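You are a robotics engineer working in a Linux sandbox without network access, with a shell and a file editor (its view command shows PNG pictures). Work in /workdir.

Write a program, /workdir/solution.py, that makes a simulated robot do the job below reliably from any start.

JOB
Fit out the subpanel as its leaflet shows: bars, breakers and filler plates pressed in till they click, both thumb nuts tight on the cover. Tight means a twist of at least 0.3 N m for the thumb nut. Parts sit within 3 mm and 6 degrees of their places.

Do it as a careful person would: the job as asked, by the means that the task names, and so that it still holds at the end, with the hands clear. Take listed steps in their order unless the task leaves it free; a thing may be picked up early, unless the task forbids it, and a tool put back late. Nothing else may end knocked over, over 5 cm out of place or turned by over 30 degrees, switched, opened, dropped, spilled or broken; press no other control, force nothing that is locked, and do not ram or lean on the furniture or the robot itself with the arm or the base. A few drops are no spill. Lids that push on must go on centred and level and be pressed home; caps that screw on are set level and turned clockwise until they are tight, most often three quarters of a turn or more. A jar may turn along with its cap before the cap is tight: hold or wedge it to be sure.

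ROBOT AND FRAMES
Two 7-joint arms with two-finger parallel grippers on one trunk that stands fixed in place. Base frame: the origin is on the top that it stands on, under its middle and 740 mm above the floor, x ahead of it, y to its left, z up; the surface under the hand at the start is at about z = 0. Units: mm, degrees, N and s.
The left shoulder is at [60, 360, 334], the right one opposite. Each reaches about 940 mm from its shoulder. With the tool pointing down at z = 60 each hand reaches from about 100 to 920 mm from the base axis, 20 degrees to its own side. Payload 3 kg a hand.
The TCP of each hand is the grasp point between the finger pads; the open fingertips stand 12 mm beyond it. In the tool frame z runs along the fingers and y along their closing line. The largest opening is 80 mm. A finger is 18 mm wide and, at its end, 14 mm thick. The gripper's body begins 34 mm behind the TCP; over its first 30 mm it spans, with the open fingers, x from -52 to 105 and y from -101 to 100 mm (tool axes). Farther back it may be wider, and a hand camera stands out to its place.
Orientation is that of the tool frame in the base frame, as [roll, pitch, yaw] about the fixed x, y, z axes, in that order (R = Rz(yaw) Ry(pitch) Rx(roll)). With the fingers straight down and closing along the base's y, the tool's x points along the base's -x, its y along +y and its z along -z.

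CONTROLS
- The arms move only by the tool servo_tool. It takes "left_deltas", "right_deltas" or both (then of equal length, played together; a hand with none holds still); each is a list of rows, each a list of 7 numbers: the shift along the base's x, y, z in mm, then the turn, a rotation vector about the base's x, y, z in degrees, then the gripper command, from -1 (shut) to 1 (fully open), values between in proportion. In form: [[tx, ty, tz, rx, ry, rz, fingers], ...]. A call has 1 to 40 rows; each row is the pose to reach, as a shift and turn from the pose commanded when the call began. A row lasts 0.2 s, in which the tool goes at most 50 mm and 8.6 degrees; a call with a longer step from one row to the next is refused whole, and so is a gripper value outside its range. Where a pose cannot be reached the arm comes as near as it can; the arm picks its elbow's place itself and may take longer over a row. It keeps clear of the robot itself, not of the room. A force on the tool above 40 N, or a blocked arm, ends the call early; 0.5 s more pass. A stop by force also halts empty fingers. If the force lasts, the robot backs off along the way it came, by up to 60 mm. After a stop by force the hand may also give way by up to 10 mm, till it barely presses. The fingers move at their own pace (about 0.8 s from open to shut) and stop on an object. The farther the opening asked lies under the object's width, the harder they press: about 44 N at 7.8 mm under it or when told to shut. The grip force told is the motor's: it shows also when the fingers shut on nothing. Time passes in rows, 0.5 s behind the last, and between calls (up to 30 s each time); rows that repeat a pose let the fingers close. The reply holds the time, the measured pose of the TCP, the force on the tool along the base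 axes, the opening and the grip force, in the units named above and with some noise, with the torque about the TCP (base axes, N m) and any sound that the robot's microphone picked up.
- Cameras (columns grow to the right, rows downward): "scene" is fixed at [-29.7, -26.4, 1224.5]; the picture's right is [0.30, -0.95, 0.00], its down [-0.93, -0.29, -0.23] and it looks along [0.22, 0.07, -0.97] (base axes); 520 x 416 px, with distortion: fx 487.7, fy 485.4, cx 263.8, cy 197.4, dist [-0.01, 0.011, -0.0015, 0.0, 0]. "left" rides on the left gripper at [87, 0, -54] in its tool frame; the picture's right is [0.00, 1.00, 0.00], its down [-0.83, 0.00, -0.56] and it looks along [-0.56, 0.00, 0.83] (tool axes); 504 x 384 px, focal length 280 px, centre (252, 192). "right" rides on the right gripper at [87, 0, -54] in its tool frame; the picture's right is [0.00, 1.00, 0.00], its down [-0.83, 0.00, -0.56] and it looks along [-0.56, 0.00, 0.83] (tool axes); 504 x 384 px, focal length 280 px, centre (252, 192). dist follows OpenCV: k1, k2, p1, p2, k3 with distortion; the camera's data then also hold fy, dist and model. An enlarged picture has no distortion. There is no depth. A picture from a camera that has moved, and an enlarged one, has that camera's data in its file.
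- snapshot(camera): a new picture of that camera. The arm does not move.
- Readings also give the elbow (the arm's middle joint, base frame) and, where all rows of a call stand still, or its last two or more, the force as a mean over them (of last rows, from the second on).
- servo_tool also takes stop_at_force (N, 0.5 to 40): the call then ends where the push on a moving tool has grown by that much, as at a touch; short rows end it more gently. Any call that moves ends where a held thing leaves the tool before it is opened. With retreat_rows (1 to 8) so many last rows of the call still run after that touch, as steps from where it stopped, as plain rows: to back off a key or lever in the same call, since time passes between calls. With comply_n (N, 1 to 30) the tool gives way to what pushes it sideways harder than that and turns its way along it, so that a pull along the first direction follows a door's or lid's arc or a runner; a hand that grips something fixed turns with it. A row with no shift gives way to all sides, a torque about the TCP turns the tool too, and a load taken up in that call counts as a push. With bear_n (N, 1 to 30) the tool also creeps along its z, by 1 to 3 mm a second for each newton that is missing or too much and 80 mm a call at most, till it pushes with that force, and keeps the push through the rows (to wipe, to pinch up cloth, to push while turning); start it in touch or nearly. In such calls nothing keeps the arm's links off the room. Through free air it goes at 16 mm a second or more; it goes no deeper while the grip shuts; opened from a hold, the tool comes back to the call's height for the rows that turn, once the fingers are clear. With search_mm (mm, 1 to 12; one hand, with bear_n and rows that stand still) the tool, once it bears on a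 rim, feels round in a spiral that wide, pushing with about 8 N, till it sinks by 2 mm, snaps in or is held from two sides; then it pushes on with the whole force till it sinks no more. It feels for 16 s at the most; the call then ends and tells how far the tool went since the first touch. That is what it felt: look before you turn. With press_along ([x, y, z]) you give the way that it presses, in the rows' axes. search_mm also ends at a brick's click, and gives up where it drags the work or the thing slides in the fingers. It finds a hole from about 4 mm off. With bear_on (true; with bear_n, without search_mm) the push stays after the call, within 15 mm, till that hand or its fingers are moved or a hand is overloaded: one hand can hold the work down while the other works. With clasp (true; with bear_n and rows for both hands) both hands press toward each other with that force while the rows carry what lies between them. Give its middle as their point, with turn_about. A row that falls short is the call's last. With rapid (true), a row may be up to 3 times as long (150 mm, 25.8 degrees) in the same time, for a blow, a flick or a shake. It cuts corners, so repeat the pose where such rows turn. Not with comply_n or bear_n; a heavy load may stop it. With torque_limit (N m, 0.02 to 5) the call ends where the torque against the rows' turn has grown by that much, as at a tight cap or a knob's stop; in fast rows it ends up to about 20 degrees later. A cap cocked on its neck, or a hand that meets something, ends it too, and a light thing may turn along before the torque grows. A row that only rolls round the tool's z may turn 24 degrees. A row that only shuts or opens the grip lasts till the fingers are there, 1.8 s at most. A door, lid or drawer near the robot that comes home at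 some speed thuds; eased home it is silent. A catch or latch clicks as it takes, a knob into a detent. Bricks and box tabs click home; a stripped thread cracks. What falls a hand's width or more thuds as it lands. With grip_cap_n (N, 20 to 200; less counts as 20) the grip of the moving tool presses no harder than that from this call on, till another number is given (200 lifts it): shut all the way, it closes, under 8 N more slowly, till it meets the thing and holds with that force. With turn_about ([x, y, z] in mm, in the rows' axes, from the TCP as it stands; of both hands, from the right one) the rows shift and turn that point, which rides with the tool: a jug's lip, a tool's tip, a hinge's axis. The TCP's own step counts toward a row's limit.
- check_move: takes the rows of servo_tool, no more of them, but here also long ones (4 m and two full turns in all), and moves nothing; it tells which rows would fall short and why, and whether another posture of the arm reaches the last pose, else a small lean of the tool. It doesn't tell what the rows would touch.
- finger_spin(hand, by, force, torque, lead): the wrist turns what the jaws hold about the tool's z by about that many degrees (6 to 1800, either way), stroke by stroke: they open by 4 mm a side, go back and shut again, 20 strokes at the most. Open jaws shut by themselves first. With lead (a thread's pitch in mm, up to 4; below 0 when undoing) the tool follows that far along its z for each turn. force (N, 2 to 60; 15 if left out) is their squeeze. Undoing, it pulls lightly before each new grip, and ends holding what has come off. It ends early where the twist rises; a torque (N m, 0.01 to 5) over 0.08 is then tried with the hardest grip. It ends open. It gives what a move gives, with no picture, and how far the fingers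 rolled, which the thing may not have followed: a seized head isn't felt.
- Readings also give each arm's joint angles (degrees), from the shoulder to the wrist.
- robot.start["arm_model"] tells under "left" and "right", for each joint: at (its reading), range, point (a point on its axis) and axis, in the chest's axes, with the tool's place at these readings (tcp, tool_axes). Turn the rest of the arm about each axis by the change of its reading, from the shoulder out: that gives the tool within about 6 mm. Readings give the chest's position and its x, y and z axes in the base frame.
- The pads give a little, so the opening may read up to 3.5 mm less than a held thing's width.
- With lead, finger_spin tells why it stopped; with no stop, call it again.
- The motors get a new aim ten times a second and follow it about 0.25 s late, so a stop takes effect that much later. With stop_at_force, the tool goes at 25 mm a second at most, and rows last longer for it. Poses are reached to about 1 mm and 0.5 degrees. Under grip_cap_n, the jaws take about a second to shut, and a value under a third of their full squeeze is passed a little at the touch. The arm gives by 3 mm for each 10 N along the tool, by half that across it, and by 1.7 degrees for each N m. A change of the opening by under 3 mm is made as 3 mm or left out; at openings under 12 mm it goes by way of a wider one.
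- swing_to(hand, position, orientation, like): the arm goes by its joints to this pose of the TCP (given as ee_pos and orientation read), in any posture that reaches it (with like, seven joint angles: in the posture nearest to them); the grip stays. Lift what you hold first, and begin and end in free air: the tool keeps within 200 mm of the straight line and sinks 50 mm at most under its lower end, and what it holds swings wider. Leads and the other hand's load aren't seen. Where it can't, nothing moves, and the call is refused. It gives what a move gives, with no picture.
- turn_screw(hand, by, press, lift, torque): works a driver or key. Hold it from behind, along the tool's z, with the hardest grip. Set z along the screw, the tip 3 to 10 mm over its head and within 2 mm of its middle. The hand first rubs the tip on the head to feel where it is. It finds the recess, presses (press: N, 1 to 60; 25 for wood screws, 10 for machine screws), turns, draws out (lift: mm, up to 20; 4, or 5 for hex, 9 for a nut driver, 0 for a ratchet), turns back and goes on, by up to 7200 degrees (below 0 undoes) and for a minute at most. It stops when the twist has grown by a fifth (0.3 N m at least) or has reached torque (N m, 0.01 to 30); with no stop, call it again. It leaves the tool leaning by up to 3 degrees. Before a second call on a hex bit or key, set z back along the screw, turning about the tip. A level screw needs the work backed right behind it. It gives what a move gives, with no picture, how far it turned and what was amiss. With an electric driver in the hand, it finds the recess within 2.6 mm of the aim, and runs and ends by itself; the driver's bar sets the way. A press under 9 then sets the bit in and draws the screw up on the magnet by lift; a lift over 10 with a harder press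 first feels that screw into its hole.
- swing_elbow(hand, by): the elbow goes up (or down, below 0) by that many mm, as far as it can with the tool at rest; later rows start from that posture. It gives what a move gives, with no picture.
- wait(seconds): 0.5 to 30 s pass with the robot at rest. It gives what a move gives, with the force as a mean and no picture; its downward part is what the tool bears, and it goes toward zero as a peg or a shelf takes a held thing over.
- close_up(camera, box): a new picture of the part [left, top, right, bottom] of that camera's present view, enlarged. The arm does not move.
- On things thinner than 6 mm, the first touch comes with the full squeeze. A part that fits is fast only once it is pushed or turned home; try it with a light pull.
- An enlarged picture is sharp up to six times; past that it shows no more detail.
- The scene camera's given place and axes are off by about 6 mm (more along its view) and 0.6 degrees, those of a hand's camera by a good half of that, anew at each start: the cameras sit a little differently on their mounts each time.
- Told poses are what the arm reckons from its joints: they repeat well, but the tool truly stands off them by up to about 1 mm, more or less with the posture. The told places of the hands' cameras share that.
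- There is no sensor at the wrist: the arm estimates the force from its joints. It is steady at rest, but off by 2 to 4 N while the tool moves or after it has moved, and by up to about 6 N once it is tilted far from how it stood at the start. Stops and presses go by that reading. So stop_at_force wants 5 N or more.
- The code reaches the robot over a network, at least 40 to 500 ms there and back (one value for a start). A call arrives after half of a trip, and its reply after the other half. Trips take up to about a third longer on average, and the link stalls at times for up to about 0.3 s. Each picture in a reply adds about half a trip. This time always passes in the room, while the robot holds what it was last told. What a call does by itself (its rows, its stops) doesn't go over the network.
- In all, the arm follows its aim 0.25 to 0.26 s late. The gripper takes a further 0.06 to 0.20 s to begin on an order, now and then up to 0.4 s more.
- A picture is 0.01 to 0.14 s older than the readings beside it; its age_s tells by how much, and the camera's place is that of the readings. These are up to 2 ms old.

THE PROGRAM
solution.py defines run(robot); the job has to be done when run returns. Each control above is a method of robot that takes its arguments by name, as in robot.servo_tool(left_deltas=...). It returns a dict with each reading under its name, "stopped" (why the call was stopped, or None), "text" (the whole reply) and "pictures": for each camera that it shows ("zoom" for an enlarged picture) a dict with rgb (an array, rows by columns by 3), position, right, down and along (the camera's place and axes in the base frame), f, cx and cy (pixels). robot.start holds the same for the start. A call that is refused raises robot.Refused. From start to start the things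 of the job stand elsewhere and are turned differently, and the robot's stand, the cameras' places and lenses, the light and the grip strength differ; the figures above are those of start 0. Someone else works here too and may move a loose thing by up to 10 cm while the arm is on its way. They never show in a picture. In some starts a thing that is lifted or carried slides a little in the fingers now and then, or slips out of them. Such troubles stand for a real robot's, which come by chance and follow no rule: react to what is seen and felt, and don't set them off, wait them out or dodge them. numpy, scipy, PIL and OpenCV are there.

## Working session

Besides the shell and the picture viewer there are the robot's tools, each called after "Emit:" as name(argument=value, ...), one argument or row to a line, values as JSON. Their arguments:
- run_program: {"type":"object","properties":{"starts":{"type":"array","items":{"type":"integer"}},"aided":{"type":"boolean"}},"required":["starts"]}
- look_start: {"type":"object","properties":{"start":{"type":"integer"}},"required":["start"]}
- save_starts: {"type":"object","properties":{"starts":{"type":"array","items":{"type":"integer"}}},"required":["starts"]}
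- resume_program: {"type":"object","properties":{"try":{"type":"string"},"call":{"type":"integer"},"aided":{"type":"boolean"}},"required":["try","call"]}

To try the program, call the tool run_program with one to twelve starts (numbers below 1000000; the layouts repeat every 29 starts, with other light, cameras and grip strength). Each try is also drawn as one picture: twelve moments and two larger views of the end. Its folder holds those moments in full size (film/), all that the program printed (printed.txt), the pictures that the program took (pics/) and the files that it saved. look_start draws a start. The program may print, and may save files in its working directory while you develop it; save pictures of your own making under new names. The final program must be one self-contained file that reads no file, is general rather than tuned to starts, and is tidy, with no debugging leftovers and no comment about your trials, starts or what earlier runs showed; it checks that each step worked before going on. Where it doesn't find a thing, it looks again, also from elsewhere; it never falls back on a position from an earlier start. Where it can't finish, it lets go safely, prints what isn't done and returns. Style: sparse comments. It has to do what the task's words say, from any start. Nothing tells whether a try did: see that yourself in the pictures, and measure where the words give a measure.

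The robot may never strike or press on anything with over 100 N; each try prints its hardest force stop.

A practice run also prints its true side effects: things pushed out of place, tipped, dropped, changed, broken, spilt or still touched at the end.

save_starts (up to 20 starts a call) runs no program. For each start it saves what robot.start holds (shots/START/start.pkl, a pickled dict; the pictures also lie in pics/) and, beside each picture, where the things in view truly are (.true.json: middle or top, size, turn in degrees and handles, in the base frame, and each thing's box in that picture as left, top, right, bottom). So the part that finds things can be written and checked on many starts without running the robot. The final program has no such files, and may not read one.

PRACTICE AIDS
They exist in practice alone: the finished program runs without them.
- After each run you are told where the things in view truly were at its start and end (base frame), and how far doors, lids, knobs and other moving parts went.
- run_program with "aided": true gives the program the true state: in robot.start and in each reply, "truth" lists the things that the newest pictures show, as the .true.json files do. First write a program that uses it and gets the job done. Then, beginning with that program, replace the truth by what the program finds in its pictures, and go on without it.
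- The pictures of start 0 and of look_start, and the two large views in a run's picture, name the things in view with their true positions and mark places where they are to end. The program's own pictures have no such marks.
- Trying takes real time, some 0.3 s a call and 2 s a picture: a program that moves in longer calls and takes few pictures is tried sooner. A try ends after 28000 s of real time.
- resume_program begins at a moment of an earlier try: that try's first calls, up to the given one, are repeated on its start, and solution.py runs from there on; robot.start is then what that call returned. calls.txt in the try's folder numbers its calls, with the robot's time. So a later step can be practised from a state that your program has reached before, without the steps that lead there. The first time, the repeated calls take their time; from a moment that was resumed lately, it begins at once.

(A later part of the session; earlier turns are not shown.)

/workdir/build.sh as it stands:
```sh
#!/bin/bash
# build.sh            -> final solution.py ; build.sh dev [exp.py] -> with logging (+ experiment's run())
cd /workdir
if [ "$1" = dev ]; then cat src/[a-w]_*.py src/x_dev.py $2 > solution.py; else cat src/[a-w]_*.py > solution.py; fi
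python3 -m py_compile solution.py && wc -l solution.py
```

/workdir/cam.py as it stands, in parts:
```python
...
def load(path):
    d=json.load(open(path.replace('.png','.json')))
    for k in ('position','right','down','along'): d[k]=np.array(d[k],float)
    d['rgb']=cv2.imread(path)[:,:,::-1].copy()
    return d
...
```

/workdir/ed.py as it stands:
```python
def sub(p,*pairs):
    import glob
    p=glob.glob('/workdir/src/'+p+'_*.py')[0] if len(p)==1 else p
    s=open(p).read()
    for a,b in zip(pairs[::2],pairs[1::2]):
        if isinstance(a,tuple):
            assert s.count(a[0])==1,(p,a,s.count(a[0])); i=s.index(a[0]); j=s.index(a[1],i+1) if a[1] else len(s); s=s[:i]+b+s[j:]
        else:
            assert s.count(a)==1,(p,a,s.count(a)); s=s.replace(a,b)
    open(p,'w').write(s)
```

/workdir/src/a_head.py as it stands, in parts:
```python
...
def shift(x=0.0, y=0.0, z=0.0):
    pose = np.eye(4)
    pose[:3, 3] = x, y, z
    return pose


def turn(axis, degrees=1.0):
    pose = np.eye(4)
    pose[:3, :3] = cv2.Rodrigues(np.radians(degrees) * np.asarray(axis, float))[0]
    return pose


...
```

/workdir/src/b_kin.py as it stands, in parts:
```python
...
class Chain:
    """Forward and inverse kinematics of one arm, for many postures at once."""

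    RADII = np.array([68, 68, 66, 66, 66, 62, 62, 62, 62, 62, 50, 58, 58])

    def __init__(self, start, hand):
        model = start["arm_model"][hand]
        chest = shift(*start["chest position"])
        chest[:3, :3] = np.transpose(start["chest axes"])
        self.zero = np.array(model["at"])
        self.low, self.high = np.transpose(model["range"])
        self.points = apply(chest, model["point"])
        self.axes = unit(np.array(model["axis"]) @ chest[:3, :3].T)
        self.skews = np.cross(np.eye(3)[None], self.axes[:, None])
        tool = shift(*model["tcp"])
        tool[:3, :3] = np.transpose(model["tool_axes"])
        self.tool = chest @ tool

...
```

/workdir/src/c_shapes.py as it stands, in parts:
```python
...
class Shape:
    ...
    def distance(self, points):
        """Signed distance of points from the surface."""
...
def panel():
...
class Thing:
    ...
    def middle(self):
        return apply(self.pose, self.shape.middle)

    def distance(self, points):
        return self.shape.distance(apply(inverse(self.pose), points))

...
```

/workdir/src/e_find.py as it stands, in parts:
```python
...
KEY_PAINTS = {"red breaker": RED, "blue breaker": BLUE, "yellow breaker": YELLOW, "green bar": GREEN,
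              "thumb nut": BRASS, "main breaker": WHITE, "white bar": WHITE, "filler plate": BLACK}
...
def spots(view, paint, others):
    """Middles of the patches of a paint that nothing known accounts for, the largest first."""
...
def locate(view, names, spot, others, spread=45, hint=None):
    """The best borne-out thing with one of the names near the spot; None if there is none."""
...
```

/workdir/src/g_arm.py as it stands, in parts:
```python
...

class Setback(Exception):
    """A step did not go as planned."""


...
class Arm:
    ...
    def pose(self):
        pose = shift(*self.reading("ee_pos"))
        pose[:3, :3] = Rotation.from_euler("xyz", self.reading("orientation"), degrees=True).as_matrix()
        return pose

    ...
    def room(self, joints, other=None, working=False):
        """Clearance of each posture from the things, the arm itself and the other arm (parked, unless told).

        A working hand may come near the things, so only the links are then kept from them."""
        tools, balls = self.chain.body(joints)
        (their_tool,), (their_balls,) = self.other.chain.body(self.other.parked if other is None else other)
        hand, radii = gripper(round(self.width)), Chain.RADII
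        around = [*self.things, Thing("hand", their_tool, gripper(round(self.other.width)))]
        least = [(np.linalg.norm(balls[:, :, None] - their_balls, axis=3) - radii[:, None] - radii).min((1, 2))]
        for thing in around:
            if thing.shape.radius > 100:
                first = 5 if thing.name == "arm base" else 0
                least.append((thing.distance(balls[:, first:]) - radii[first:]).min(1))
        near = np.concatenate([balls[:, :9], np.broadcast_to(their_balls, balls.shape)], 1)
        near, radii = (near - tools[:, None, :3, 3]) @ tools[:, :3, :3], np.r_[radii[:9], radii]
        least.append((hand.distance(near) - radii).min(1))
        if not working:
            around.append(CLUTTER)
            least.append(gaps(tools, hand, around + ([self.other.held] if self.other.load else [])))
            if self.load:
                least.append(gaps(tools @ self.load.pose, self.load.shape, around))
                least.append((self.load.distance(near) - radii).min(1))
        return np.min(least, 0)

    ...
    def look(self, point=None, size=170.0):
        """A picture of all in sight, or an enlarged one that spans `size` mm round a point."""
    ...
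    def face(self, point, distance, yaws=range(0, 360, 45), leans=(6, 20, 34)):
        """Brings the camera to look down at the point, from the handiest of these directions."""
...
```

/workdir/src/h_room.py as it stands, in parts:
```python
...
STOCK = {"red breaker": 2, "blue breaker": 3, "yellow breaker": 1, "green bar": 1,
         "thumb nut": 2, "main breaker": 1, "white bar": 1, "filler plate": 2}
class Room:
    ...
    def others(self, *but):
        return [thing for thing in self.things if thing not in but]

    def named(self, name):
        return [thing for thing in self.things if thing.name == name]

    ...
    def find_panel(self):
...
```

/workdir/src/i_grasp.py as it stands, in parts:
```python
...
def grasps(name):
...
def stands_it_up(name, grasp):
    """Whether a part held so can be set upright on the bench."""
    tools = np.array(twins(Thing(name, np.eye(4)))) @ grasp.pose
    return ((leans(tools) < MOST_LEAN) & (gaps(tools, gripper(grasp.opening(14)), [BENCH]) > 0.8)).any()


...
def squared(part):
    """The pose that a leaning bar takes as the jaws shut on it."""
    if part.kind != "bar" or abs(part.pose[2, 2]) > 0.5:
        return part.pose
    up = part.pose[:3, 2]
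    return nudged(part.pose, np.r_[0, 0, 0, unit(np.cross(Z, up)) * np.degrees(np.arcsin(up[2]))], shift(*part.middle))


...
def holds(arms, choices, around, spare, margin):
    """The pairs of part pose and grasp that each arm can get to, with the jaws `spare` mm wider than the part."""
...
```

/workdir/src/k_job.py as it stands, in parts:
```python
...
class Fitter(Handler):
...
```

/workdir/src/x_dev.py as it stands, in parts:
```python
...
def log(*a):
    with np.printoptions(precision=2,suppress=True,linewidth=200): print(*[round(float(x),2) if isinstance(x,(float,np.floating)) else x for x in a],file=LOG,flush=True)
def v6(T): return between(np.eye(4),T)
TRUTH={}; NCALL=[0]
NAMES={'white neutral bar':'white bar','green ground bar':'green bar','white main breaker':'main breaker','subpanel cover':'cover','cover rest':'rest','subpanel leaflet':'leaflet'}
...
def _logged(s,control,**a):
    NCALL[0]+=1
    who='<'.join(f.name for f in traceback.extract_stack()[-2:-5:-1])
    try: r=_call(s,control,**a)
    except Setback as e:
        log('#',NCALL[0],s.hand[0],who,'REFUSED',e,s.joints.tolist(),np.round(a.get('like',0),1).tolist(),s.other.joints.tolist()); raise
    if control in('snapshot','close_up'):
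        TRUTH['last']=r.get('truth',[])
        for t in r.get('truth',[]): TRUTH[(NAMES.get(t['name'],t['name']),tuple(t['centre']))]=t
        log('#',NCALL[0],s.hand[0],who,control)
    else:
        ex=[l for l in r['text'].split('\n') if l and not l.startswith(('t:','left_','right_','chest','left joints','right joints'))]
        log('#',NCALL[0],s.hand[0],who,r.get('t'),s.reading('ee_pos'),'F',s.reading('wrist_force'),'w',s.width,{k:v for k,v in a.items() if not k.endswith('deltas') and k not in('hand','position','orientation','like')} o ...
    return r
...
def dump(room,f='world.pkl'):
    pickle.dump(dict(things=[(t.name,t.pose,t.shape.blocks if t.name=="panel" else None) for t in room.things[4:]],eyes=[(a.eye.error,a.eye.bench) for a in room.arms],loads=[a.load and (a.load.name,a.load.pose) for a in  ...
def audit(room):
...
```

View /workdir/tmp/a.png

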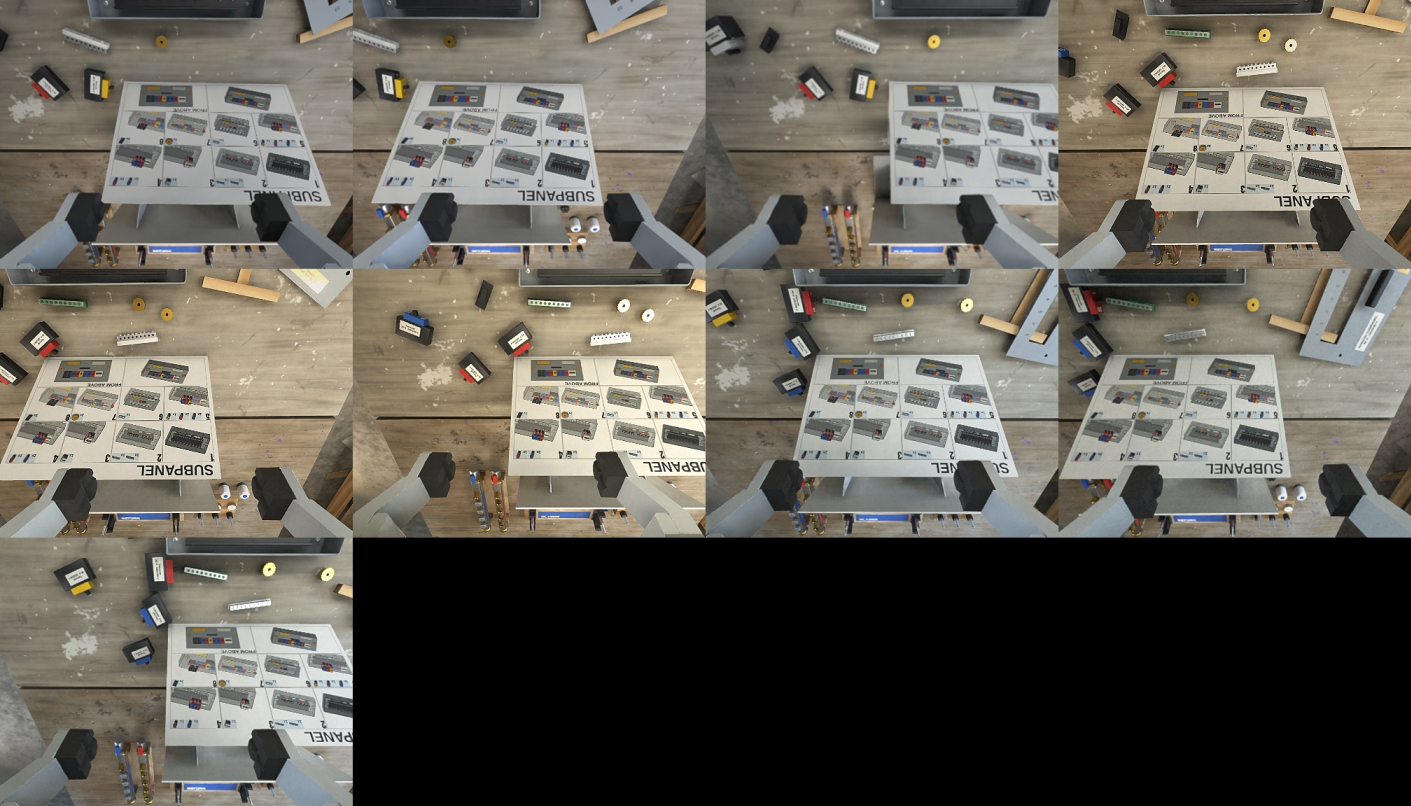

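```bash
cd /workdir && export OMP_NUM_THREADS=1; python3 - <<'E'
from ed import sub
sub('b','''        self.points = apply''','''        self.high[3] = min(self.high[3], self.MOST_FOLD)
        self.points = apply''',
'50, 58, 58])\n','50, 58, 58])\n    MOST_FOLD = 162.0\n')
sub('g',('        least = [(np.linalg.norm(balls','        near = np.concatenate'),'''        least = [(np.linalg.norm(balls[:, :, None] - their_balls, axis=3) - radii[:, None] - radii).min((1, 2)) - GUARD]
        for thing in around:
            if thing.shape.radius > 100:
                first = 5 if thing.name == "arm base" else 0
                least.append((thing.distance(balls[:, first:]) - radii[first:]).min(1) - GUARD * (thing.name == "mast"))
''','class Setback(Exception):','GUARD = 18.0  # the robot refuses to bring its own links any nearer to each other\n\n\nclass Setback(Exception):')
sub('x',"        TRUTH['last']=r.get('truth',[])\n","""        TRUTH['last']=r.get('truth',[])
        pickle.dump(dict(n=NCALL[0],who=who,hand=s.hand,truth=TRUTH['last'],error=s.eye.error,bench=s.eye.bench,width=s.width,joints=s.joints,things=[(t.name,t.pose,t.shape.blocks if t.name=='panel' else None) for t in s.things[4:]],load=s.load and (s.load.name,s.load.pose)),PICS); PICS.flush()
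""","TRUTH={};","PICS=open('pics.pkl','wb'); TRUTH={};")
E
cat > tmp/e7.py <<'E'
def run(robot):
    room=Fitter(robot)
    def att(f,*a):
        try: return f(*a)
        except Setback as e: log('SETBACK',e)
    def tr(name): return [t for k,t in TRUTH.items() if k!='last' and k[0]==name]
    try:
        room.find_panel()
        for y in room.panel.middle[1]+np.array([-30,90]):
            a=att(lambda:room.face((640,y,100),470,yaws=(0,),leans=(25,)))
            if a: a.look()
        for t in tr('leaflet'):
            log('leaflet',t)
            if t['centre'][0]<750: room.things.append(Thing('leaflet',shift(*t['centre'])@turn(Z,t['yaw'])@turn(X,62)@shift(0,-150,0))); break
        att(room.calibrate,room.right); att(room.calibrate,room.left); att(room.find_cover)
        room.things[:]=room.others(*room.named('rest'))
        for t in tr('rest')[:1]: room.things.append(Thing('rest',shift(*t['centre'][:2])@turn(Z,t['yaw'])))
        fixed=list(room.things)
        for p in [(520,330),(220,330),(220,60),(520,60),(540,-200),(220,-200),(220,-450),(540,-450)]:
            a=att(room.face,(*p,0),450)
            if not a: continue
            wide=a.look(); done=[]
            true=[np.array(t['centre']) for t in TRUTH['last'] if NAMES.get(t['name'],t['name']) in STOCK]
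            for k,spot in enumerate(true+[s for paint in set(KEY_PAINTS.values()) for s in spots(wide,paint,fixed)]):
                if np.linalg.norm((spot-wide.pose[:3,3])[:2])<0.55*wide.pose[2,3] and (k<len(true) or all(np.linalg.norm(spot-d)>55 for d in done+true)) and len(done)<12:
                    done.append(spot); v=a.look(spot); log('ZOOM',spot)
                    if k<len(true) and all(t.distance(spot)>4 for t in room.things[4:]):
                        t=[t for t in TRUTH.values() if not isinstance(t,list) and np.allclose(t['centre'],spot)][0]
                        f=locate(v,[NAMES.get(t['name'],t['name'])],spot,room.things,15)
                        if f: room.things.append(f)
        audit(room); dump(room)
        for part in room.things[len(fixed):]:
            H=holds(room.arms,[(squared(part),g) for g in grasps(part.name)],room.others(part),16,2.5)
            H=[h for h in H if stands_it_up(part.name,h.grasp)] or H
            if H:
                att(room.hover,H[0].arm,H[0].pose@H[0].grasp.pose); H[0].arm.look(part.middle,2*part.shape.radius+50); log('HOVER',part.name,part.middle)
            else: log('NOHOLD',part.name,part.middle)
    except Exception: log(traceback.format_exc())
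    log('cpu',time.process_time())
E
./build.sh dev tmp/e7.py
```

```text
1504 solution.py
```

Emit:
run_program(
  starts=[2,3,5,6,7,8,9,10,12,13,17,19],
  aided=true,
)

```text
start 2: the program ran to its end; ended at 284 s after 218 calls; force stops 0; side effects: none; picture: runs/017_start2/film.png
truly, at the start (base frame, mm): subpanel cover middle [251.0, 452.0, 26.0], turned 104.0 degrees; white neutral bar middle [441.0, 200.0, 7.0], turned 84.0 degrees; green ground bar middle [505.0, -6.0, 7.0], turned 53.0 degrees; white main breaker middle [220.0, -207.0, 25.0], turned -163.0 degrees; red breaker middle [154.0, 72.0, 12.0], turned 97.0 degrees; blue breaker middle [544.0, -185.0, 12.0], turned -152.0 degrees; blue breaker middle [241.0, -349.0, 12.0], turned 37.0 degrees; yellow breaker middle [427.0, -111.0, 12.0], turned -150.0 degrees; red breaker middle [469.0, -310.0, 12.0], turned -169.0 degrees; blue breaker middle [410.0, -198.0, 12.0], turned 153.0 degrees; filler plate middle [317.0, -147.0, 11.0], turned 62.0 degrees; filler plate middle [409.0, -391.0, 11.0], turned 109.0 degrees; thumb nut middle [496.0, 202.0, 9.0], turned 154.0 degrees; thumb nut middle [464.0, 92.0, 9.0], turned -122.0 degrees; subpanel leaflet middle [671.0, 108.0, 133.0], turned -90.0 degrees; cover rest middle [297.0, 396.0, 9.0], turned -84.0 degrees
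truly, at the end (base frame, mm): subpanel cover middle [251.0, 452.0, 26.0], turned 104.0 degrees; white neutral bar middle [441.0, 200.0, 7.0], turned 84.0 degrees; green ground bar middle [505.0, -6.0, 7.0], turned 53.0 degrees; white main breaker middle [220.0, -207.0, 25.0], turned -163.0 degrees; red breaker middle [154.0, 72.0, 12.0], turned 97.0 degrees; blue breaker middle [544.0, -185.0, 12.0], turned -152.0 degrees; blue breaker middle [241.0, -349.0, 12.0], turned 37.0 degrees; yellow breaker middle [427.0, -111.0, 12.0], turned -150.0 degrees; red breaker middle [469.0, -310.0, 12.0], turned -169.0 degrees; filler plate middle [317.0, -147.0, 11.0], turned 62.0 degrees; filler plate middle [409.0, -391.0, 11.0], turned 109.0 degrees; thumb nut middle [496.0, 202.0, 9.0], turned 154.0 degrees

start 3: the program ran to its end; ended at 309 s after 194 calls; force stops 0; side effects: none; picture: runs/017_start3/film.png
truly, at the start (base frame, mm): subpanel cover middle [304.0, 543.0, 31.0], turned 170.0 degrees; white neutral bar middle [452.0, 200.0, 7.0], turned 94.0 degrees; green ground bar middle [502.0, -4.0, 7.0], turned 108.0 degrees; white main breaker middle [642.0, 25.0, 25.0], turned 12.0 degrees; red breaker middle [244.0, -226.0, 12.0], turned 11.0 degrees; blue breaker middle [364.0, -98.0, 12.0], turned -118.0 degrees; blue breaker middle [134.0, 24.0, 12.0], turned -141.0 degrees; yellow breaker middle [365.0, -3.0, 12.0], turned 126.0 degrees; red breaker middle [346.0, -213.0, 12.0], turned 116.0 degrees; blue breaker middle [263.0, -355.0, 12.0], turned -134.0 degrees; filler plate middle [131.0, 215.0, 11.0], turned 36.0 degrees; filler plate middle [573.0, -223.0, 11.0], turned -27.0 degrees; thumb nut middle [472.0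, 372.0, 9.0], turned -177.0 degrees; thumb nut middle [441.0, 305.0, 9.0], turned 35.0 degrees; cover rest middle [334.0, 505.0, 9.0], turned -87.0 degrees; subpanel leaflet middle [618.0, 307.0, 133.0], turned -89.0 degrees
truly, at the end (base frame, mm): subpanel cover middle [304.0, 543.0, 31.0], turned 170.0 degrees; white neutral bar middle [452.0, 200.0, 7.0], turned 94.0 degrees; green ground bar middle [502.0, -4.0, 7.0], turned 108.0 degrees; white main breaker middle [642.0, 25.0, 25.0], turned 12.0 degrees; red breaker middle [244.0, -226.0, 12.0], turned 11.0 degrees; blue breaker middle [364.0, -98.0, 12.0], turned -118.0 degrees; blue breaker middle [134.0, 24.0, 12.0], turned -141.0 degrees; yellow breaker middle [365.0, -3.0, 12.0], turned 126.0 degrees; red breaker middle [346.0, -213.0, 12.0], turned 116.0 degrees; filler plate middle [131.0, 215.0, 11.0], turned 36.0 degrees; filler plate middle [573.0, -223.0, 11.0], turned -27.0 degrees; thumb nut middle [472.0, 372.0, 9.0], turned -177.0 degrees; thumb nut middle [441.0, 305.0, 9.0], turned 35.0 degrees

start 5: the program ran to its end; ended at 315 s after 204 calls; force stops 0; side effects: none; picture: runs/017_start5/film.png
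truly, at the start (base frame, mm): subpanel cover middle [393.0, 627.0, 24.0], turned -105.0 degrees; white neutral bar middle [441.0, 271.0, 8.0], turned -73.0 degrees; green ground bar middle [501.0, 35.0, 7.0], turned -174.0 degrees; white main breaker middle [605.0, -58.0, 25.0], turned -44.0 degrees; red breaker middle [178.0, -209.0, 12.0], turned -82.0 degrees; blue breaker middle [358.0, -128.0, 12.0], turned -83.0 degrees; blue breaker middle [319.0, 8.0, 35.0], turned 102.0 degrees; yellow breaker middle [461.0, -263.0, 12.0], turned -173.0 degrees; red breaker middle [268.0, -324.0, 12.0], turned 53.0 degrees; blue breaker middle [468.0, -94.0, 12.0], turned 83.0 degrees; thumb nut middle [471.0, 148.0, 9.0], turned 161.0 degrees; thumb nut middle [503.0, 309.0, 9.0], turned 60.0 degrees; subpanel leaflet middle [659.0, 289.0, 133.0], turned -90.0 degrees; cover rest middle [389.0, 525.0, 9.0], turned -104.0 degrees
truly, at the end (base frame, mm): subpanel cover middle [393.0, 627.0, 24.0], turned -105.0 degrees; white neutral bar middle [441.0, 271.0, 8.0], turned -73.0 degrees; green ground bar middle [501.0, 35.0, 7.0], turned -174.0 degrees; white main breaker middle [605.0, -58.0, 25.0], turned -44.0 degrees; red breaker middle [178.0, -209.0, 12.0], turned -82.0 degrees; blue breaker middle [358.0, -128.0, 12.0], turned -83.0 degrees; blue breaker middle [319.0, 8.0, 35.0], turned 102.0 degrees; yellow breaker middle [461.0, -263.0, 12.0], turned -173.0 degrees; red breaker middle [268.0, -324.0, 12.0], turned 53.0 degrees; blue breaker middle [468.0, -94.0, 12.0], turned 83.0 degrees; filler plate middle [160.0, 10.0, 11.0], turned -170.0 degrees; filler plate middle [152.0, -66.0, 11.0], turned 63.0 degrees; thumb nut middle [471.0, 148.0, 9.0],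 turned 161.0 degrees; thumb nut middle [503.0, 309.0, 9.0], turned 60.0 degrees

start 6: the program ran to its end; ended at 275 s after 203 calls; force stops 0; side effects: none; picture: runs/017_start6/film.png
truly, at the start (base frame, mm): subpanel cover middle [393.0, 634.0, 30.0], turned 179.0 degrees; white neutral bar middle [474.0, 271.0, 7.0], turned 137.0 degrees; green ground bar middle [490.0, 134.0, 7.0], turned -177.0 degrees; white main breaker middle [97.0, 126.0, 25.0], turned -172.0 degrees; red breaker middle [423.0, -51.0, 12.0], turned -106.0 degrees; blue breaker middle [564.0, -47.0, 12.0], turned 47.0 degrees; blue breaker middle [625.0, -175.0, 12.0], turned 179.0 degrees; yellow breaker middle [478.0, -159.0, 12.0], turned -79.0 degrees; red breaker middle [236.0, -285.0, 12.0], turned -15.0 degrees; blue breaker middle [489.0, -255.0, 12.0], turned 109.0 degrees; filler plate middle [249.0, -180.0, 11.0], turned 15.0 degrees; filler plate middle [157.0, -113.0, 11.0], turned -10.0 degrees; thumb nut middle [433.0, 81.0, 9.0], turned 80.0 degrees; thumb nut middle [504.0, 357.0, 9.0], turned -28.0 degrees; subpanel leaflet middle [664.0, 240.0, 133.0], turned -90.0 degrees; cover rest middle [399.0, 541.0, 9.0], turned -96.0 degrees
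truly, at the end (base frame, mm): subpanel cover middle [393.0, 634.0, 30.0], turned 179.0 degrees; white neutral bar middle [474.0, 271.0, 7.0], turned 137.0 degrees; green ground bar middle [490.0, 134.0, 7.0], turned -177.0 degrees; white main breaker middle [97.0, 126.0, 25.0], turned -172.0 degrees; red breaker middle [423.0, -51.0, 12.0], turned -106.0 degrees; blue breaker middle [564.0, -47.0, 12.0], turned 47.0 degrees; blue breaker middle [625.0, -175.0, 12.0], turned 179.0 degrees; yellow breaker middle [478.0, -159.0, 12.0], turned -79.0 degrees; red breaker middle [236.0, -285.0, 12.0], turned -15.0 degrees; blue breaker middle [489.0, -255.0, 12.0], turned 109.0 degrees; filler plate middle [249.0, -180.0, 11.0], turned 15.0 degrees; filler plate middle [157.0, -113.0, 11.0], turned -10.0 degrees; thumb nut middle [433.0, 81.0, 9.0], turned 80.0 degrees; thumb nut middle [504.0, 357.0, 9.0], turned -28.0 degrees

start 7: the program ran to its end; ended at 282 s after 208 calls; force stops 0; side effects: none; picture: runs/017_start7/film.png
truly, at the start (base frame, mm): subpanel cover middle [261.0, 619.0, 30.0], turned -170.0 degrees; white neutral bar middle [506.0, 265.0, 7.0], turned -119.0 degrees; green ground bar middle [558.0, -111.0, 7.0], turned -40.0 degrees; white main breaker middle [486.0, 103.0, 25.0], turned 103.0 degrees; red breaker middle [139.0, 203.0, 12.0], turned 65.0 degrees; blue breaker middle [396.0, -133.0, 12.0], turned -157.0 degrees; blue breaker middle [246.0, -238.0, 12.0], turned -174.0 degrees; yellow breaker middle [355.0, -331.0, 12.0], turned 119.0 degrees; red breaker middle [558.0, -215.0, 12.0], turned -46.0 degrees; blue breaker middle [224.0, -117.0, 12.0], turned -131.0 degrees; filler plate middle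 [327.0, -37.0, 11.0], turned 166.0 degrees; filler plate middle [454.0, -14.0, 11.0], turned -6.0 degrees; thumb nut middle [438.0, 220.0, 9.0], turned -47.0 degrees; thumb nut middle [344.0, 408.0, 9.0], turned -169.0 degrees; subpanel leaflet middle [666.0, 263.0, 133.0], turned -88.0 degrees; cover rest middle [282.0, 529.0, 9.0], turned -92.0 degrees
truly, at the end (base frame, mm): subpanel cover middle [261.0, 619.0, 30.0], turned -170.0 degrees; white neutral bar middle [506.0, 265.0, 7.0], turned -119.0 degrees; green ground bar middle [558.0, -111.0, 7.0], turned -40.0 degrees; white main breaker middle [486.0, 103.0, 25.0], turned 103.0 degrees; red breaker middle [139.0, 203.0, 12.0], turned 65.0 degrees; blue breaker middle [396.0, -133.0, 12.0], turned -157.0 degrees; blue breaker middle [246.0, -238.0, 12.0], turned -174.0 degrees; yellow breaker middle [355.0, -331.0, 12.0], turned 119.0 degrees; red breaker middle [558.0, -215.0, 12.0], turned -46.0 degrees; blue breaker middle [224.0, -117.0, 12.0], turned -131.0 degrees; filler plate middle [327.0, -37.0, 11.0], turned 166.0 degrees; filler plate middle [454.0, -14.0, 11.0], turned -6.0 degrees; thumb nut middle [438.0, 220.0, 9.0], turned -47.0 degrees; thumb nut middle [344.0, 408.0, 9.0], turned -169.0 degrees

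start 8: the program ran to its end; ended at 325 s after 222 calls; force stops 0; side effects: none; picture: runs/017_start8/film.png
truly, at the start (base frame, mm): subpanel cover middle [285.0, 400.0, 26.0], turned 80.0 degrees; white neutral bar middle [482.0, 70.0, 7.0], turned -138.0 degrees; green ground bar middle [469.0, -19.0, 7.0], turned 155.0 degrees; white main breaker middle [643.0, -228.0, 25.0], turned -101.0 degrees; red breaker middle [238.0, -467.0, 12.0], turned -60.0 degrees; blue breaker middle [362.0, -299.0, 12.0], turned 77.0 degrees; blue breaker middle [506.0, -165.0, 12.0], turned -27.0 degrees; red breaker middle [520.0, -262.0, 35.0], turned -97.0 degrees; blue breaker middle [539.0, -375.0, 12.0], turned 99.0 degrees; filler plate middle [433.0, -400.0, 11.0], turned 11.0 degrees; filler plate middle [206.0, -291.0, 11.0], turned 76.0 degrees; thumb nut middle [487.0, 147.0, 9.0], turned 110.0 degrees; thumb nut middle [515.0, -79.0, 9.0], turned 13.0 degrees; subpanel leaflet middle [662.0, 132.0, 133.0], turned -92.0 degrees; cover rest middle [371.0, 332.0, 9.0], turned -74.0 degrees; manifold leaflet middle [886.0, 30.0, 133.0], turned 90.0 degrees
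truly, at the end (base frame, mm): subpanel cover middle [285.0, 400.0, 26.0], turned 80.0 degrees; white neutral bar middle [482.0, 70.0, 7.0], turned -138.0 degrees; green ground bar middle [469.0, -19.0, 7.0], turned 155.0 degrees; white main breaker middle [643.0, -228.0, 25.0], turned -101.0 degrees; red breaker middle [238.0, -467.0, 12.0], turned -60.0 degrees; blue breaker middle [362.0, -299.0, 12.0], turned 77.0 degrees; blue breaker middle [506.0, -165.0, 12.0], turned -27.0 degrees; yellow breaker middle [344.0, -218.0, 12.0], turned 94.0 degrees; red breaker middle [520.0, -262.0, 35.0], turned -97.0 degrees; blue breaker middle [539.0, -375.0, 12.0], turned 99.0 degrees; filler plate middle [433.0, -400.0, 11.0], turned 11.0 degrees; filler plate middle [206.0, -291.0, 11.0], turned 76.0 degrees; thumb nut middle [487.0, 147.0, 9.0], turned 110.0 degrees; thumb nut middle [515.0, -79.0, 9.0], turned 13.0 degrees

start 9: the program ran to its end; ended at 353 s after 194 calls; force stops 0; side effects: none; picture: runs/017_start9/film.png
truly, at the start (base frame, mm): subpanel cover middle [343.0, 542.0, 31.0], turned -4.0 degrees; white neutral bar middle [502.0, 156.0, 7.0], turned 96.0 degrees; green ground bar middle [193.0, 253.0, 7.0], turned -103.0 degrees; red breaker middle [561.0, -102.0, 12.0], turned -105.0 degrees; blue breaker middle [365.0, -331.0, 12.0], turned 99.0 degrees; yellow breaker middle [497.0, 42.0, 12.0], turned -72.0 degrees; red breaker middle [473.0, -270.0, 12.0], turned -58.0 degrees; blue breaker middle [213.0, -238.0, 12.0], turned 127.0 degrees; filler plate middle [391.0, -47.0, 11.0], turned 81.0 degrees; filler plate middle [351.0, -128.0, 11.0], turned 53.0 degrees; thumb nut middle [495.0, 261.0, 9.0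], turned -148.0 degrees; thumb nut middle [441.0, 269.0, 9.0], turned 67.0 degrees; subpanel leaflet middle [673.0, 193.0, 133.0], turned -90.0 degrees; cover rest middle [364.0, 528.0, 9.0], turned -104.0 degrees
truly, at the end (base frame, mm): subpanel cover middle [343.0, 542.0, 31.0], turned -4.0 degrees; white neutral bar middle [502.0, 156.0, 7.0], turned 96.0 degrees; green ground bar middle [193.0, 253.0, 7.0], turned -103.0 degrees; red breaker middle [561.0, -102.0, 12.0], turned -105.0 degrees; blue breaker middle [113.0, 84.0, 12.0], turned -12.0 degrees; yellow breaker middle [497.0, 42.0, 12.0], turned -72.0 degrees; red breaker middle [473.0, -270.0, 12.0], turned -58.0 degrees; blue breaker middle [213.0, -238.0, 12.0], turned 127.0 degrees; filler plate middle [391.0, -47.0, 11.0], turned 81.0 degrees; thumb nut middle [495.0, 261.0, 9.0], turned -148.0 degrees; thumb nut middle [441.0, 269.0, 9.0], turned 67.0 degrees

start 10: the program ran to its end; ended at 340 s after 242 calls; force stops 0; side effects: none; picture: runs/017_start10/film.png
truly, at the start (base frame, mm): subpanel cover middle [294.0, 409.0, 25.0], turned 106.0 degrees; white neutral bar middle [495.0, 93.0, 7.0], turned 86.0 degrees; green ground bar middle [302.0, -322.0, 7.0], turned -116.0 degrees; red breaker middle [204.0, -345.0, 12.0], turned -73.0 degrees; blue breaker middle [162.0, -489.0, 12.0], turned -86.0 degrees; blue breaker middle [506.0, -205.0, 12.0], turned -89.0 degrees; yellow breaker middle [396.0, -374.0, 12.0], turned -154.0 degrees; red breaker middle [459.0, -491.0, 12.0], turned 129.0 degrees; blue breaker middle [616.0, -239.0, 12.0], turned 102.0 degrees; filler plate middle [180.0, -91.0, 11.0], turned -80.0 degrees; filler plate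 middle [396.0, -267.0, 11.0], turned -139.0 degrees; thumb nut middle [437.0, 180.0, 9.0], turned -30.0 degrees; thumb nut middle [458.0, -53.0, 9.0], turned 178.0 degrees; subpanel leaflet middle [653.0, 77.0, 133.0], turned -84.0 degrees; cover rest middle [324.0, 310.0, 9.0], turned -92.0 degrees
truly, at the end (base frame, mm): subpanel cover middle [294.0, 409.0, 25.0], turned 106.0 degrees; white neutral bar middle [495.0, 93.0, 7.0], turned 86.0 degrees; green ground bar middle [302.0, -322.0, 7.0], turned -116.0 degrees; red breaker middle [204.0, -345.0, 12.0], turned -73.0 degrees; blue breaker middle [162.0, -489.0, 12.0], turned -86.0 degrees; blue breaker middle [506.0, -205.0, 12.0], turned -89.0 degrees; yellow breaker middle [396.0, -374.0, 12.0], turned -154.0 degrees; red breaker middle [459.0, -491.0, 12.0], turned 129.0 degrees; blue breaker middle [616.0, -239.0, 12.0], turned 102.0 degrees; filler plate middle [180.0, -91.0, 11.0], turned -80.0 degrees; filler plate middle [396.0, -267.0, 11.0], turned -139.0 degrees; thumb nut middle [437.0, 180.0, 9.0], turned -30.0 degrees; thumb nut middle [458.0, -53.0, 9.0], turned 178.0 degrees

start 12: the program ran to its end; ended at 332 s after 200 calls; force stops 0; side effects: none; picture: runs/017_start12/film.png
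truly, at the start (base frame, mm): subpanel cover middle [292.0, 605.0, 30.0], turned 177.0 degrees; white neutral bar middle [490.0, 245.0, 12.0], turned -90.0 degrees; green ground bar middle [494.0, 133.0, 7.0], turned 121.0 degrees; white main breaker middle [182.0, 260.0, 25.0], turned -171.0 degrees; red breaker middle [167.0, -250.0, 12.0], turned -51.0 degrees; blue breaker middle [383.0, -135.0, 12.0], turned 94.0 degrees; blue breaker middle [443.0, -264.0, 12.0], turned -155.0 degrees; yellow breaker middle [557.0, -172.0, 12.0], turned 49.0 degrees; red breaker middle [304.0, -318.0, 12.0], turned -22.0 degrees; blue breaker middle [270.0, -165.0, 35.0], turned -93.0 degrees; filler plate middle [63.0, -87.0, 11.0], turned -152.0 degrees; filler plate middle [484.0, -47.0, 11.0], turned 104.0 degrees; thumb nut middle [514.0, 327.0, 9.0], turned 105.0 degrees; thumb nut middle [442.0, 250.0, 9.0], turned 110.0 degrees; subpanel leaflet middle [654.0, 256.0, 133.0], turned -90.0 degrees; cover rest middle [318.0, 508.0, 9.0], turned -104.0 degrees
truly, at the end (base frame, mm): subpanel cover middle [292.0, 605.0, 30.0], turned 177.0 degrees; white neutral bar middle [490.0, 245.0, 12.0], turned -90.0 degrees; green ground bar middle [494.0, 133.0, 7.0], turned 121.0 degrees; white main breaker middle [182.0, 260.0, 25.0], turned -171.0 degrees; red breaker middle [167.0, -250.0, 12.0], turned -51.0 degrees; blue breaker middle [383.0, -135.0, 12.0], turned 94.0 degrees; blue breaker middle [443.0, -264.0, 12.0], turned -155.0 degrees; yellow breaker middle [557.0, -172.0, 12.0], turned 49.0 degrees; red breaker middle [304.0, -318.0, 12.0], turned -22.0 degrees; blue breaker middle [270.0, -165.0, 35.0], turned -93.0 degrees; filler plate middle [63.0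, -87.0, 11.0], turned -152.0 degrees; filler plate middle [484.0, -47.0, 11.0], turned 104.0 degrees; thumb nut middle [514.0, 327.0, 9.0], turned 105.0 degrees; thumb nut middle [442.0, 250.0, 9.0], turned 110.0 degrees

start 13: the program ran to its end; ended at 331 s after 248 calls; force stops 0; side effects: none; picture: runs/017_start13/film.png
truly, at the start (base frame, mm): subpanel cover middle [331.0, 298.0, 29.0], turned -14.0 degrees; white neutral bar middle [500.0, -41.0, 7.0], turned 15.0 degrees; green ground bar middle [240.0, -279.0, 7.0], turned -66.0 degrees; white main breaker middle [527.0, -438.0, 25.0], turned -52.0 degrees; red breaker middle [508.0, -146.0, 12.0], turned 27.0 degrees; blue breaker middle [173.0, -469.0, 12.0], turned -128.0 degrees; blue breaker middle [400.0, -458.0, 12.0], turned -118.0 degrees; yellow breaker middle [359.0, -220.0, 12.0], turned -46.0 degrees; red breaker middle [355.0, -329.0, 12.0], turned -36.0 degrees; blue breaker middle [584.0, -269.0, 12.0], turned -112.0 degrees; filler plate middle [61.0, -152.0, 11.0], turned 112.0 degrees; filler plate middle [131.0, -50.0, 11.0], turned -135.0 degrees; thumb nut middle [476.0, 48.0, 9.0], turned -98.0 degrees; thumb nut middle [453.0, 138.0, 9.0], turned -16.0 degrees; subpanel leaflet middle [670.0, 31.0, 133.0], turned -90.0 degrees; manifold leaflet middle [886.0, 30.0, 133.0], turned 90.0 degrees
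truly, at the end (base frame, mm): subpanel cover middle [331.0, 298.0, 29.0], turned -14.0 degrees; white neutral bar middle [500.0, -41.0, 7.0], turned 15.0 degrees; green ground bar middle [240.0, -279.0, 7.0], turned -66.0 degrees; white main breaker middle [527.0, -438.0, 25.0], turned -52.0 degrees; red breaker middle [508.0, -146.0, 12.0], turned 27.0 degrees; blue breaker middle [173.0, -469.0, 12.0], turned -128.0 degrees; blue breaker middle [400.0, -458.0, 12.0], turned -118.0 degrees; yellow breaker middle [359.0, -220.0, 12.0], turned -46.0 degrees; red breaker middle [355.0, -329.0, 12.0], turned -36.0 degrees; blue breaker middle [584.0, -269.0, 12.0], turned -112.0 degrees; filler plate middle [61.0, -152.0, 11.0], turned 112.0 degrees; filler plate middle [131.0, -50.0, 11.0], turned -135.0 degrees; thumb nut middle [476.0, 48.0, 9.0], turned -98.0 degrees; thumb nut middle [453.0, 138.0, 9.0], turned -16.0 degrees

start 17: the program ran to its end; ended at 353 s after 234 calls; force stops 0; side effects: none; picture: runs/017_start17/film.png
truly, at the start (base frame, mm): subpanel cover middle [344.0, 430.0, 23.0], turned 116.0 degrees; white neutral bar middle [518.0, 55.0, 12.0], turned -71.0 degrees; green ground bar middle [455.0, 1.0, 7.0], turned -89.0 degrees; white main breaker middle [378.0, -413.0, 25.0], turned 139.0 degrees; blue breaker middle [484.0, -203.0, 12.0], turned -124.0 degrees; blue breaker middle [526.0, -325.0, 12.0], turned 92.0 degrees; yellow breaker middle [228.0, -485.0, 12.0], turned 109.0 degrees; red breaker middle [216.0, -363.0, 12.0], turned 15.0 degrees; blue breaker middle [132.0, -210.0, 12.0], turned -72.0 degrees; filler plate middle [254.0, -231.0, 11.0], turned 34.0 degrees; filler plate middle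 [369.0, -316.0, 11.0], turned 102.0 degrees; thumb nut middle [455.0, 182.0, 9.0], turned 73.0 degrees; thumb nut middle [455.0, -106.0, 9.0], turned -154.0 degrees; subpanel leaflet middle [664.0, 40.0, 133.0], turned -90.0 degrees; cover rest middle [355.0, 327.0, 9.0], turned -87.0 degrees; manifold leaflet middle [886.0, 30.0, 133.0], turned 90.0 degrees
truly, at the end (base frame, mm): subpanel cover middle [344.0, 430.0, 23.0], turned 116.0 degrees; white neutral bar middle [518.0, 55.0, 12.0], turned -71.0 degrees; green ground bar middle [455.0, 1.0, 7.0], turned -89.0 degrees; red breaker middle [143.0, -82.0, 12.0], turned -168.0 degrees; blue breaker middle [484.0, -203.0, 12.0], turned -124.0 degrees; yellow breaker middle [228.0, -485.0, 12.0], turned 109.0 degrees; red breaker middle [216.0, -363.0, 12.0], turned 15.0 degrees; blue breaker middle [132.0, -210.0, 12.0], turned -72.0 degrees; filler plate middle [254.0, -231.0, 11.0], turned 34.0 degrees; thumb nut middle [455.0, 182.0, 9.0], turned 73.0 degrees; thumb nut middle [455.0, -106.0, 9.0], turned -154.0 degrees

start 19: the program ran to its end; ended at 276 s after 210 calls; force stops 0; side effects: none; picture: runs/017_start19/film.png
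truly, at the start (base frame, mm): subpanel cover middle [396.0, 526.0, 26.0], turned -87.0 degrees; white neutral bar middle [485.0, 241.0, 7.0], turned 83.0 degrees; green ground bar middle [425.0, 3.0, 7.0], turned -103.0 degrees; white main breaker middle [216.0, -202.0, 25.0], turned 120.0 degrees; red breaker middle [459.0, -265.0, 12.0], turned 152.0 degrees; blue breaker middle [512.0, -144.0, 12.0], turned -172.0 degrees; blue breaker middle [275.0, -392.0, 12.0], turned -174.0 degrees; yellow breaker middle [340.0, -279.0, 12.0], turned -98.0 degrees; red breaker middle [443.0, -136.0, 12.0], turned 10.0 degrees; blue breaker middle [227.0, -96.0, 35.0], turned -69.0 degrees; thumb nut middle [417.0, 128.0, 9.0], turned 85.0 degrees; thumb nut middle [416.0, 290.0, 9.0], turned -63.0 degrees; subpanel leaflet middle [614.0, 140.0, 133.0], turned -90.0 degrees; cover rest middle [347.0, 445.0, 9.0], turned -85.0 degrees; manifold leaflet middle [836.0, 130.0, 133.0], turned 90.0 degrees
truly, at the end (base frame, mm): subpanel cover middle [396.0, 526.0, 26.0], turned -87.0 degrees; white neutral bar middle [485.0, 241.0, 7.0], turned 83.0 degrees; green ground bar middle [425.0, 3.0, 7.0], turned -103.0 degrees; white main breaker middle [216.0, -202.0, 25.0], turned 120.0 degrees; red breaker middle [459.0, -265.0, 12.0], turned 152.0 degrees; blue breaker middle [512.0, -144.0, 12.0], turned -172.0 degrees; blue breaker middle [275.0, -392.0, 12.0], turned -174.0 degrees; yellow breaker middle [340.0, -279.0, 12.0], turned -98.0 degrees; red breaker middle [443.0, -136.0, 12.0], turned 10.0 degrees; blue breaker middle [227.0, -96.0, 35.0], turned -69.0 degrees; filler plate middle [54.0, -193.0, 11.0], turned -157.0 degrees; thumb nut middle [417.0, 128.0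, 9.0], turned 85.0 degrees; thumb nut middle [416.0, 290.0, 9.0], turned -63.0 degrees
```

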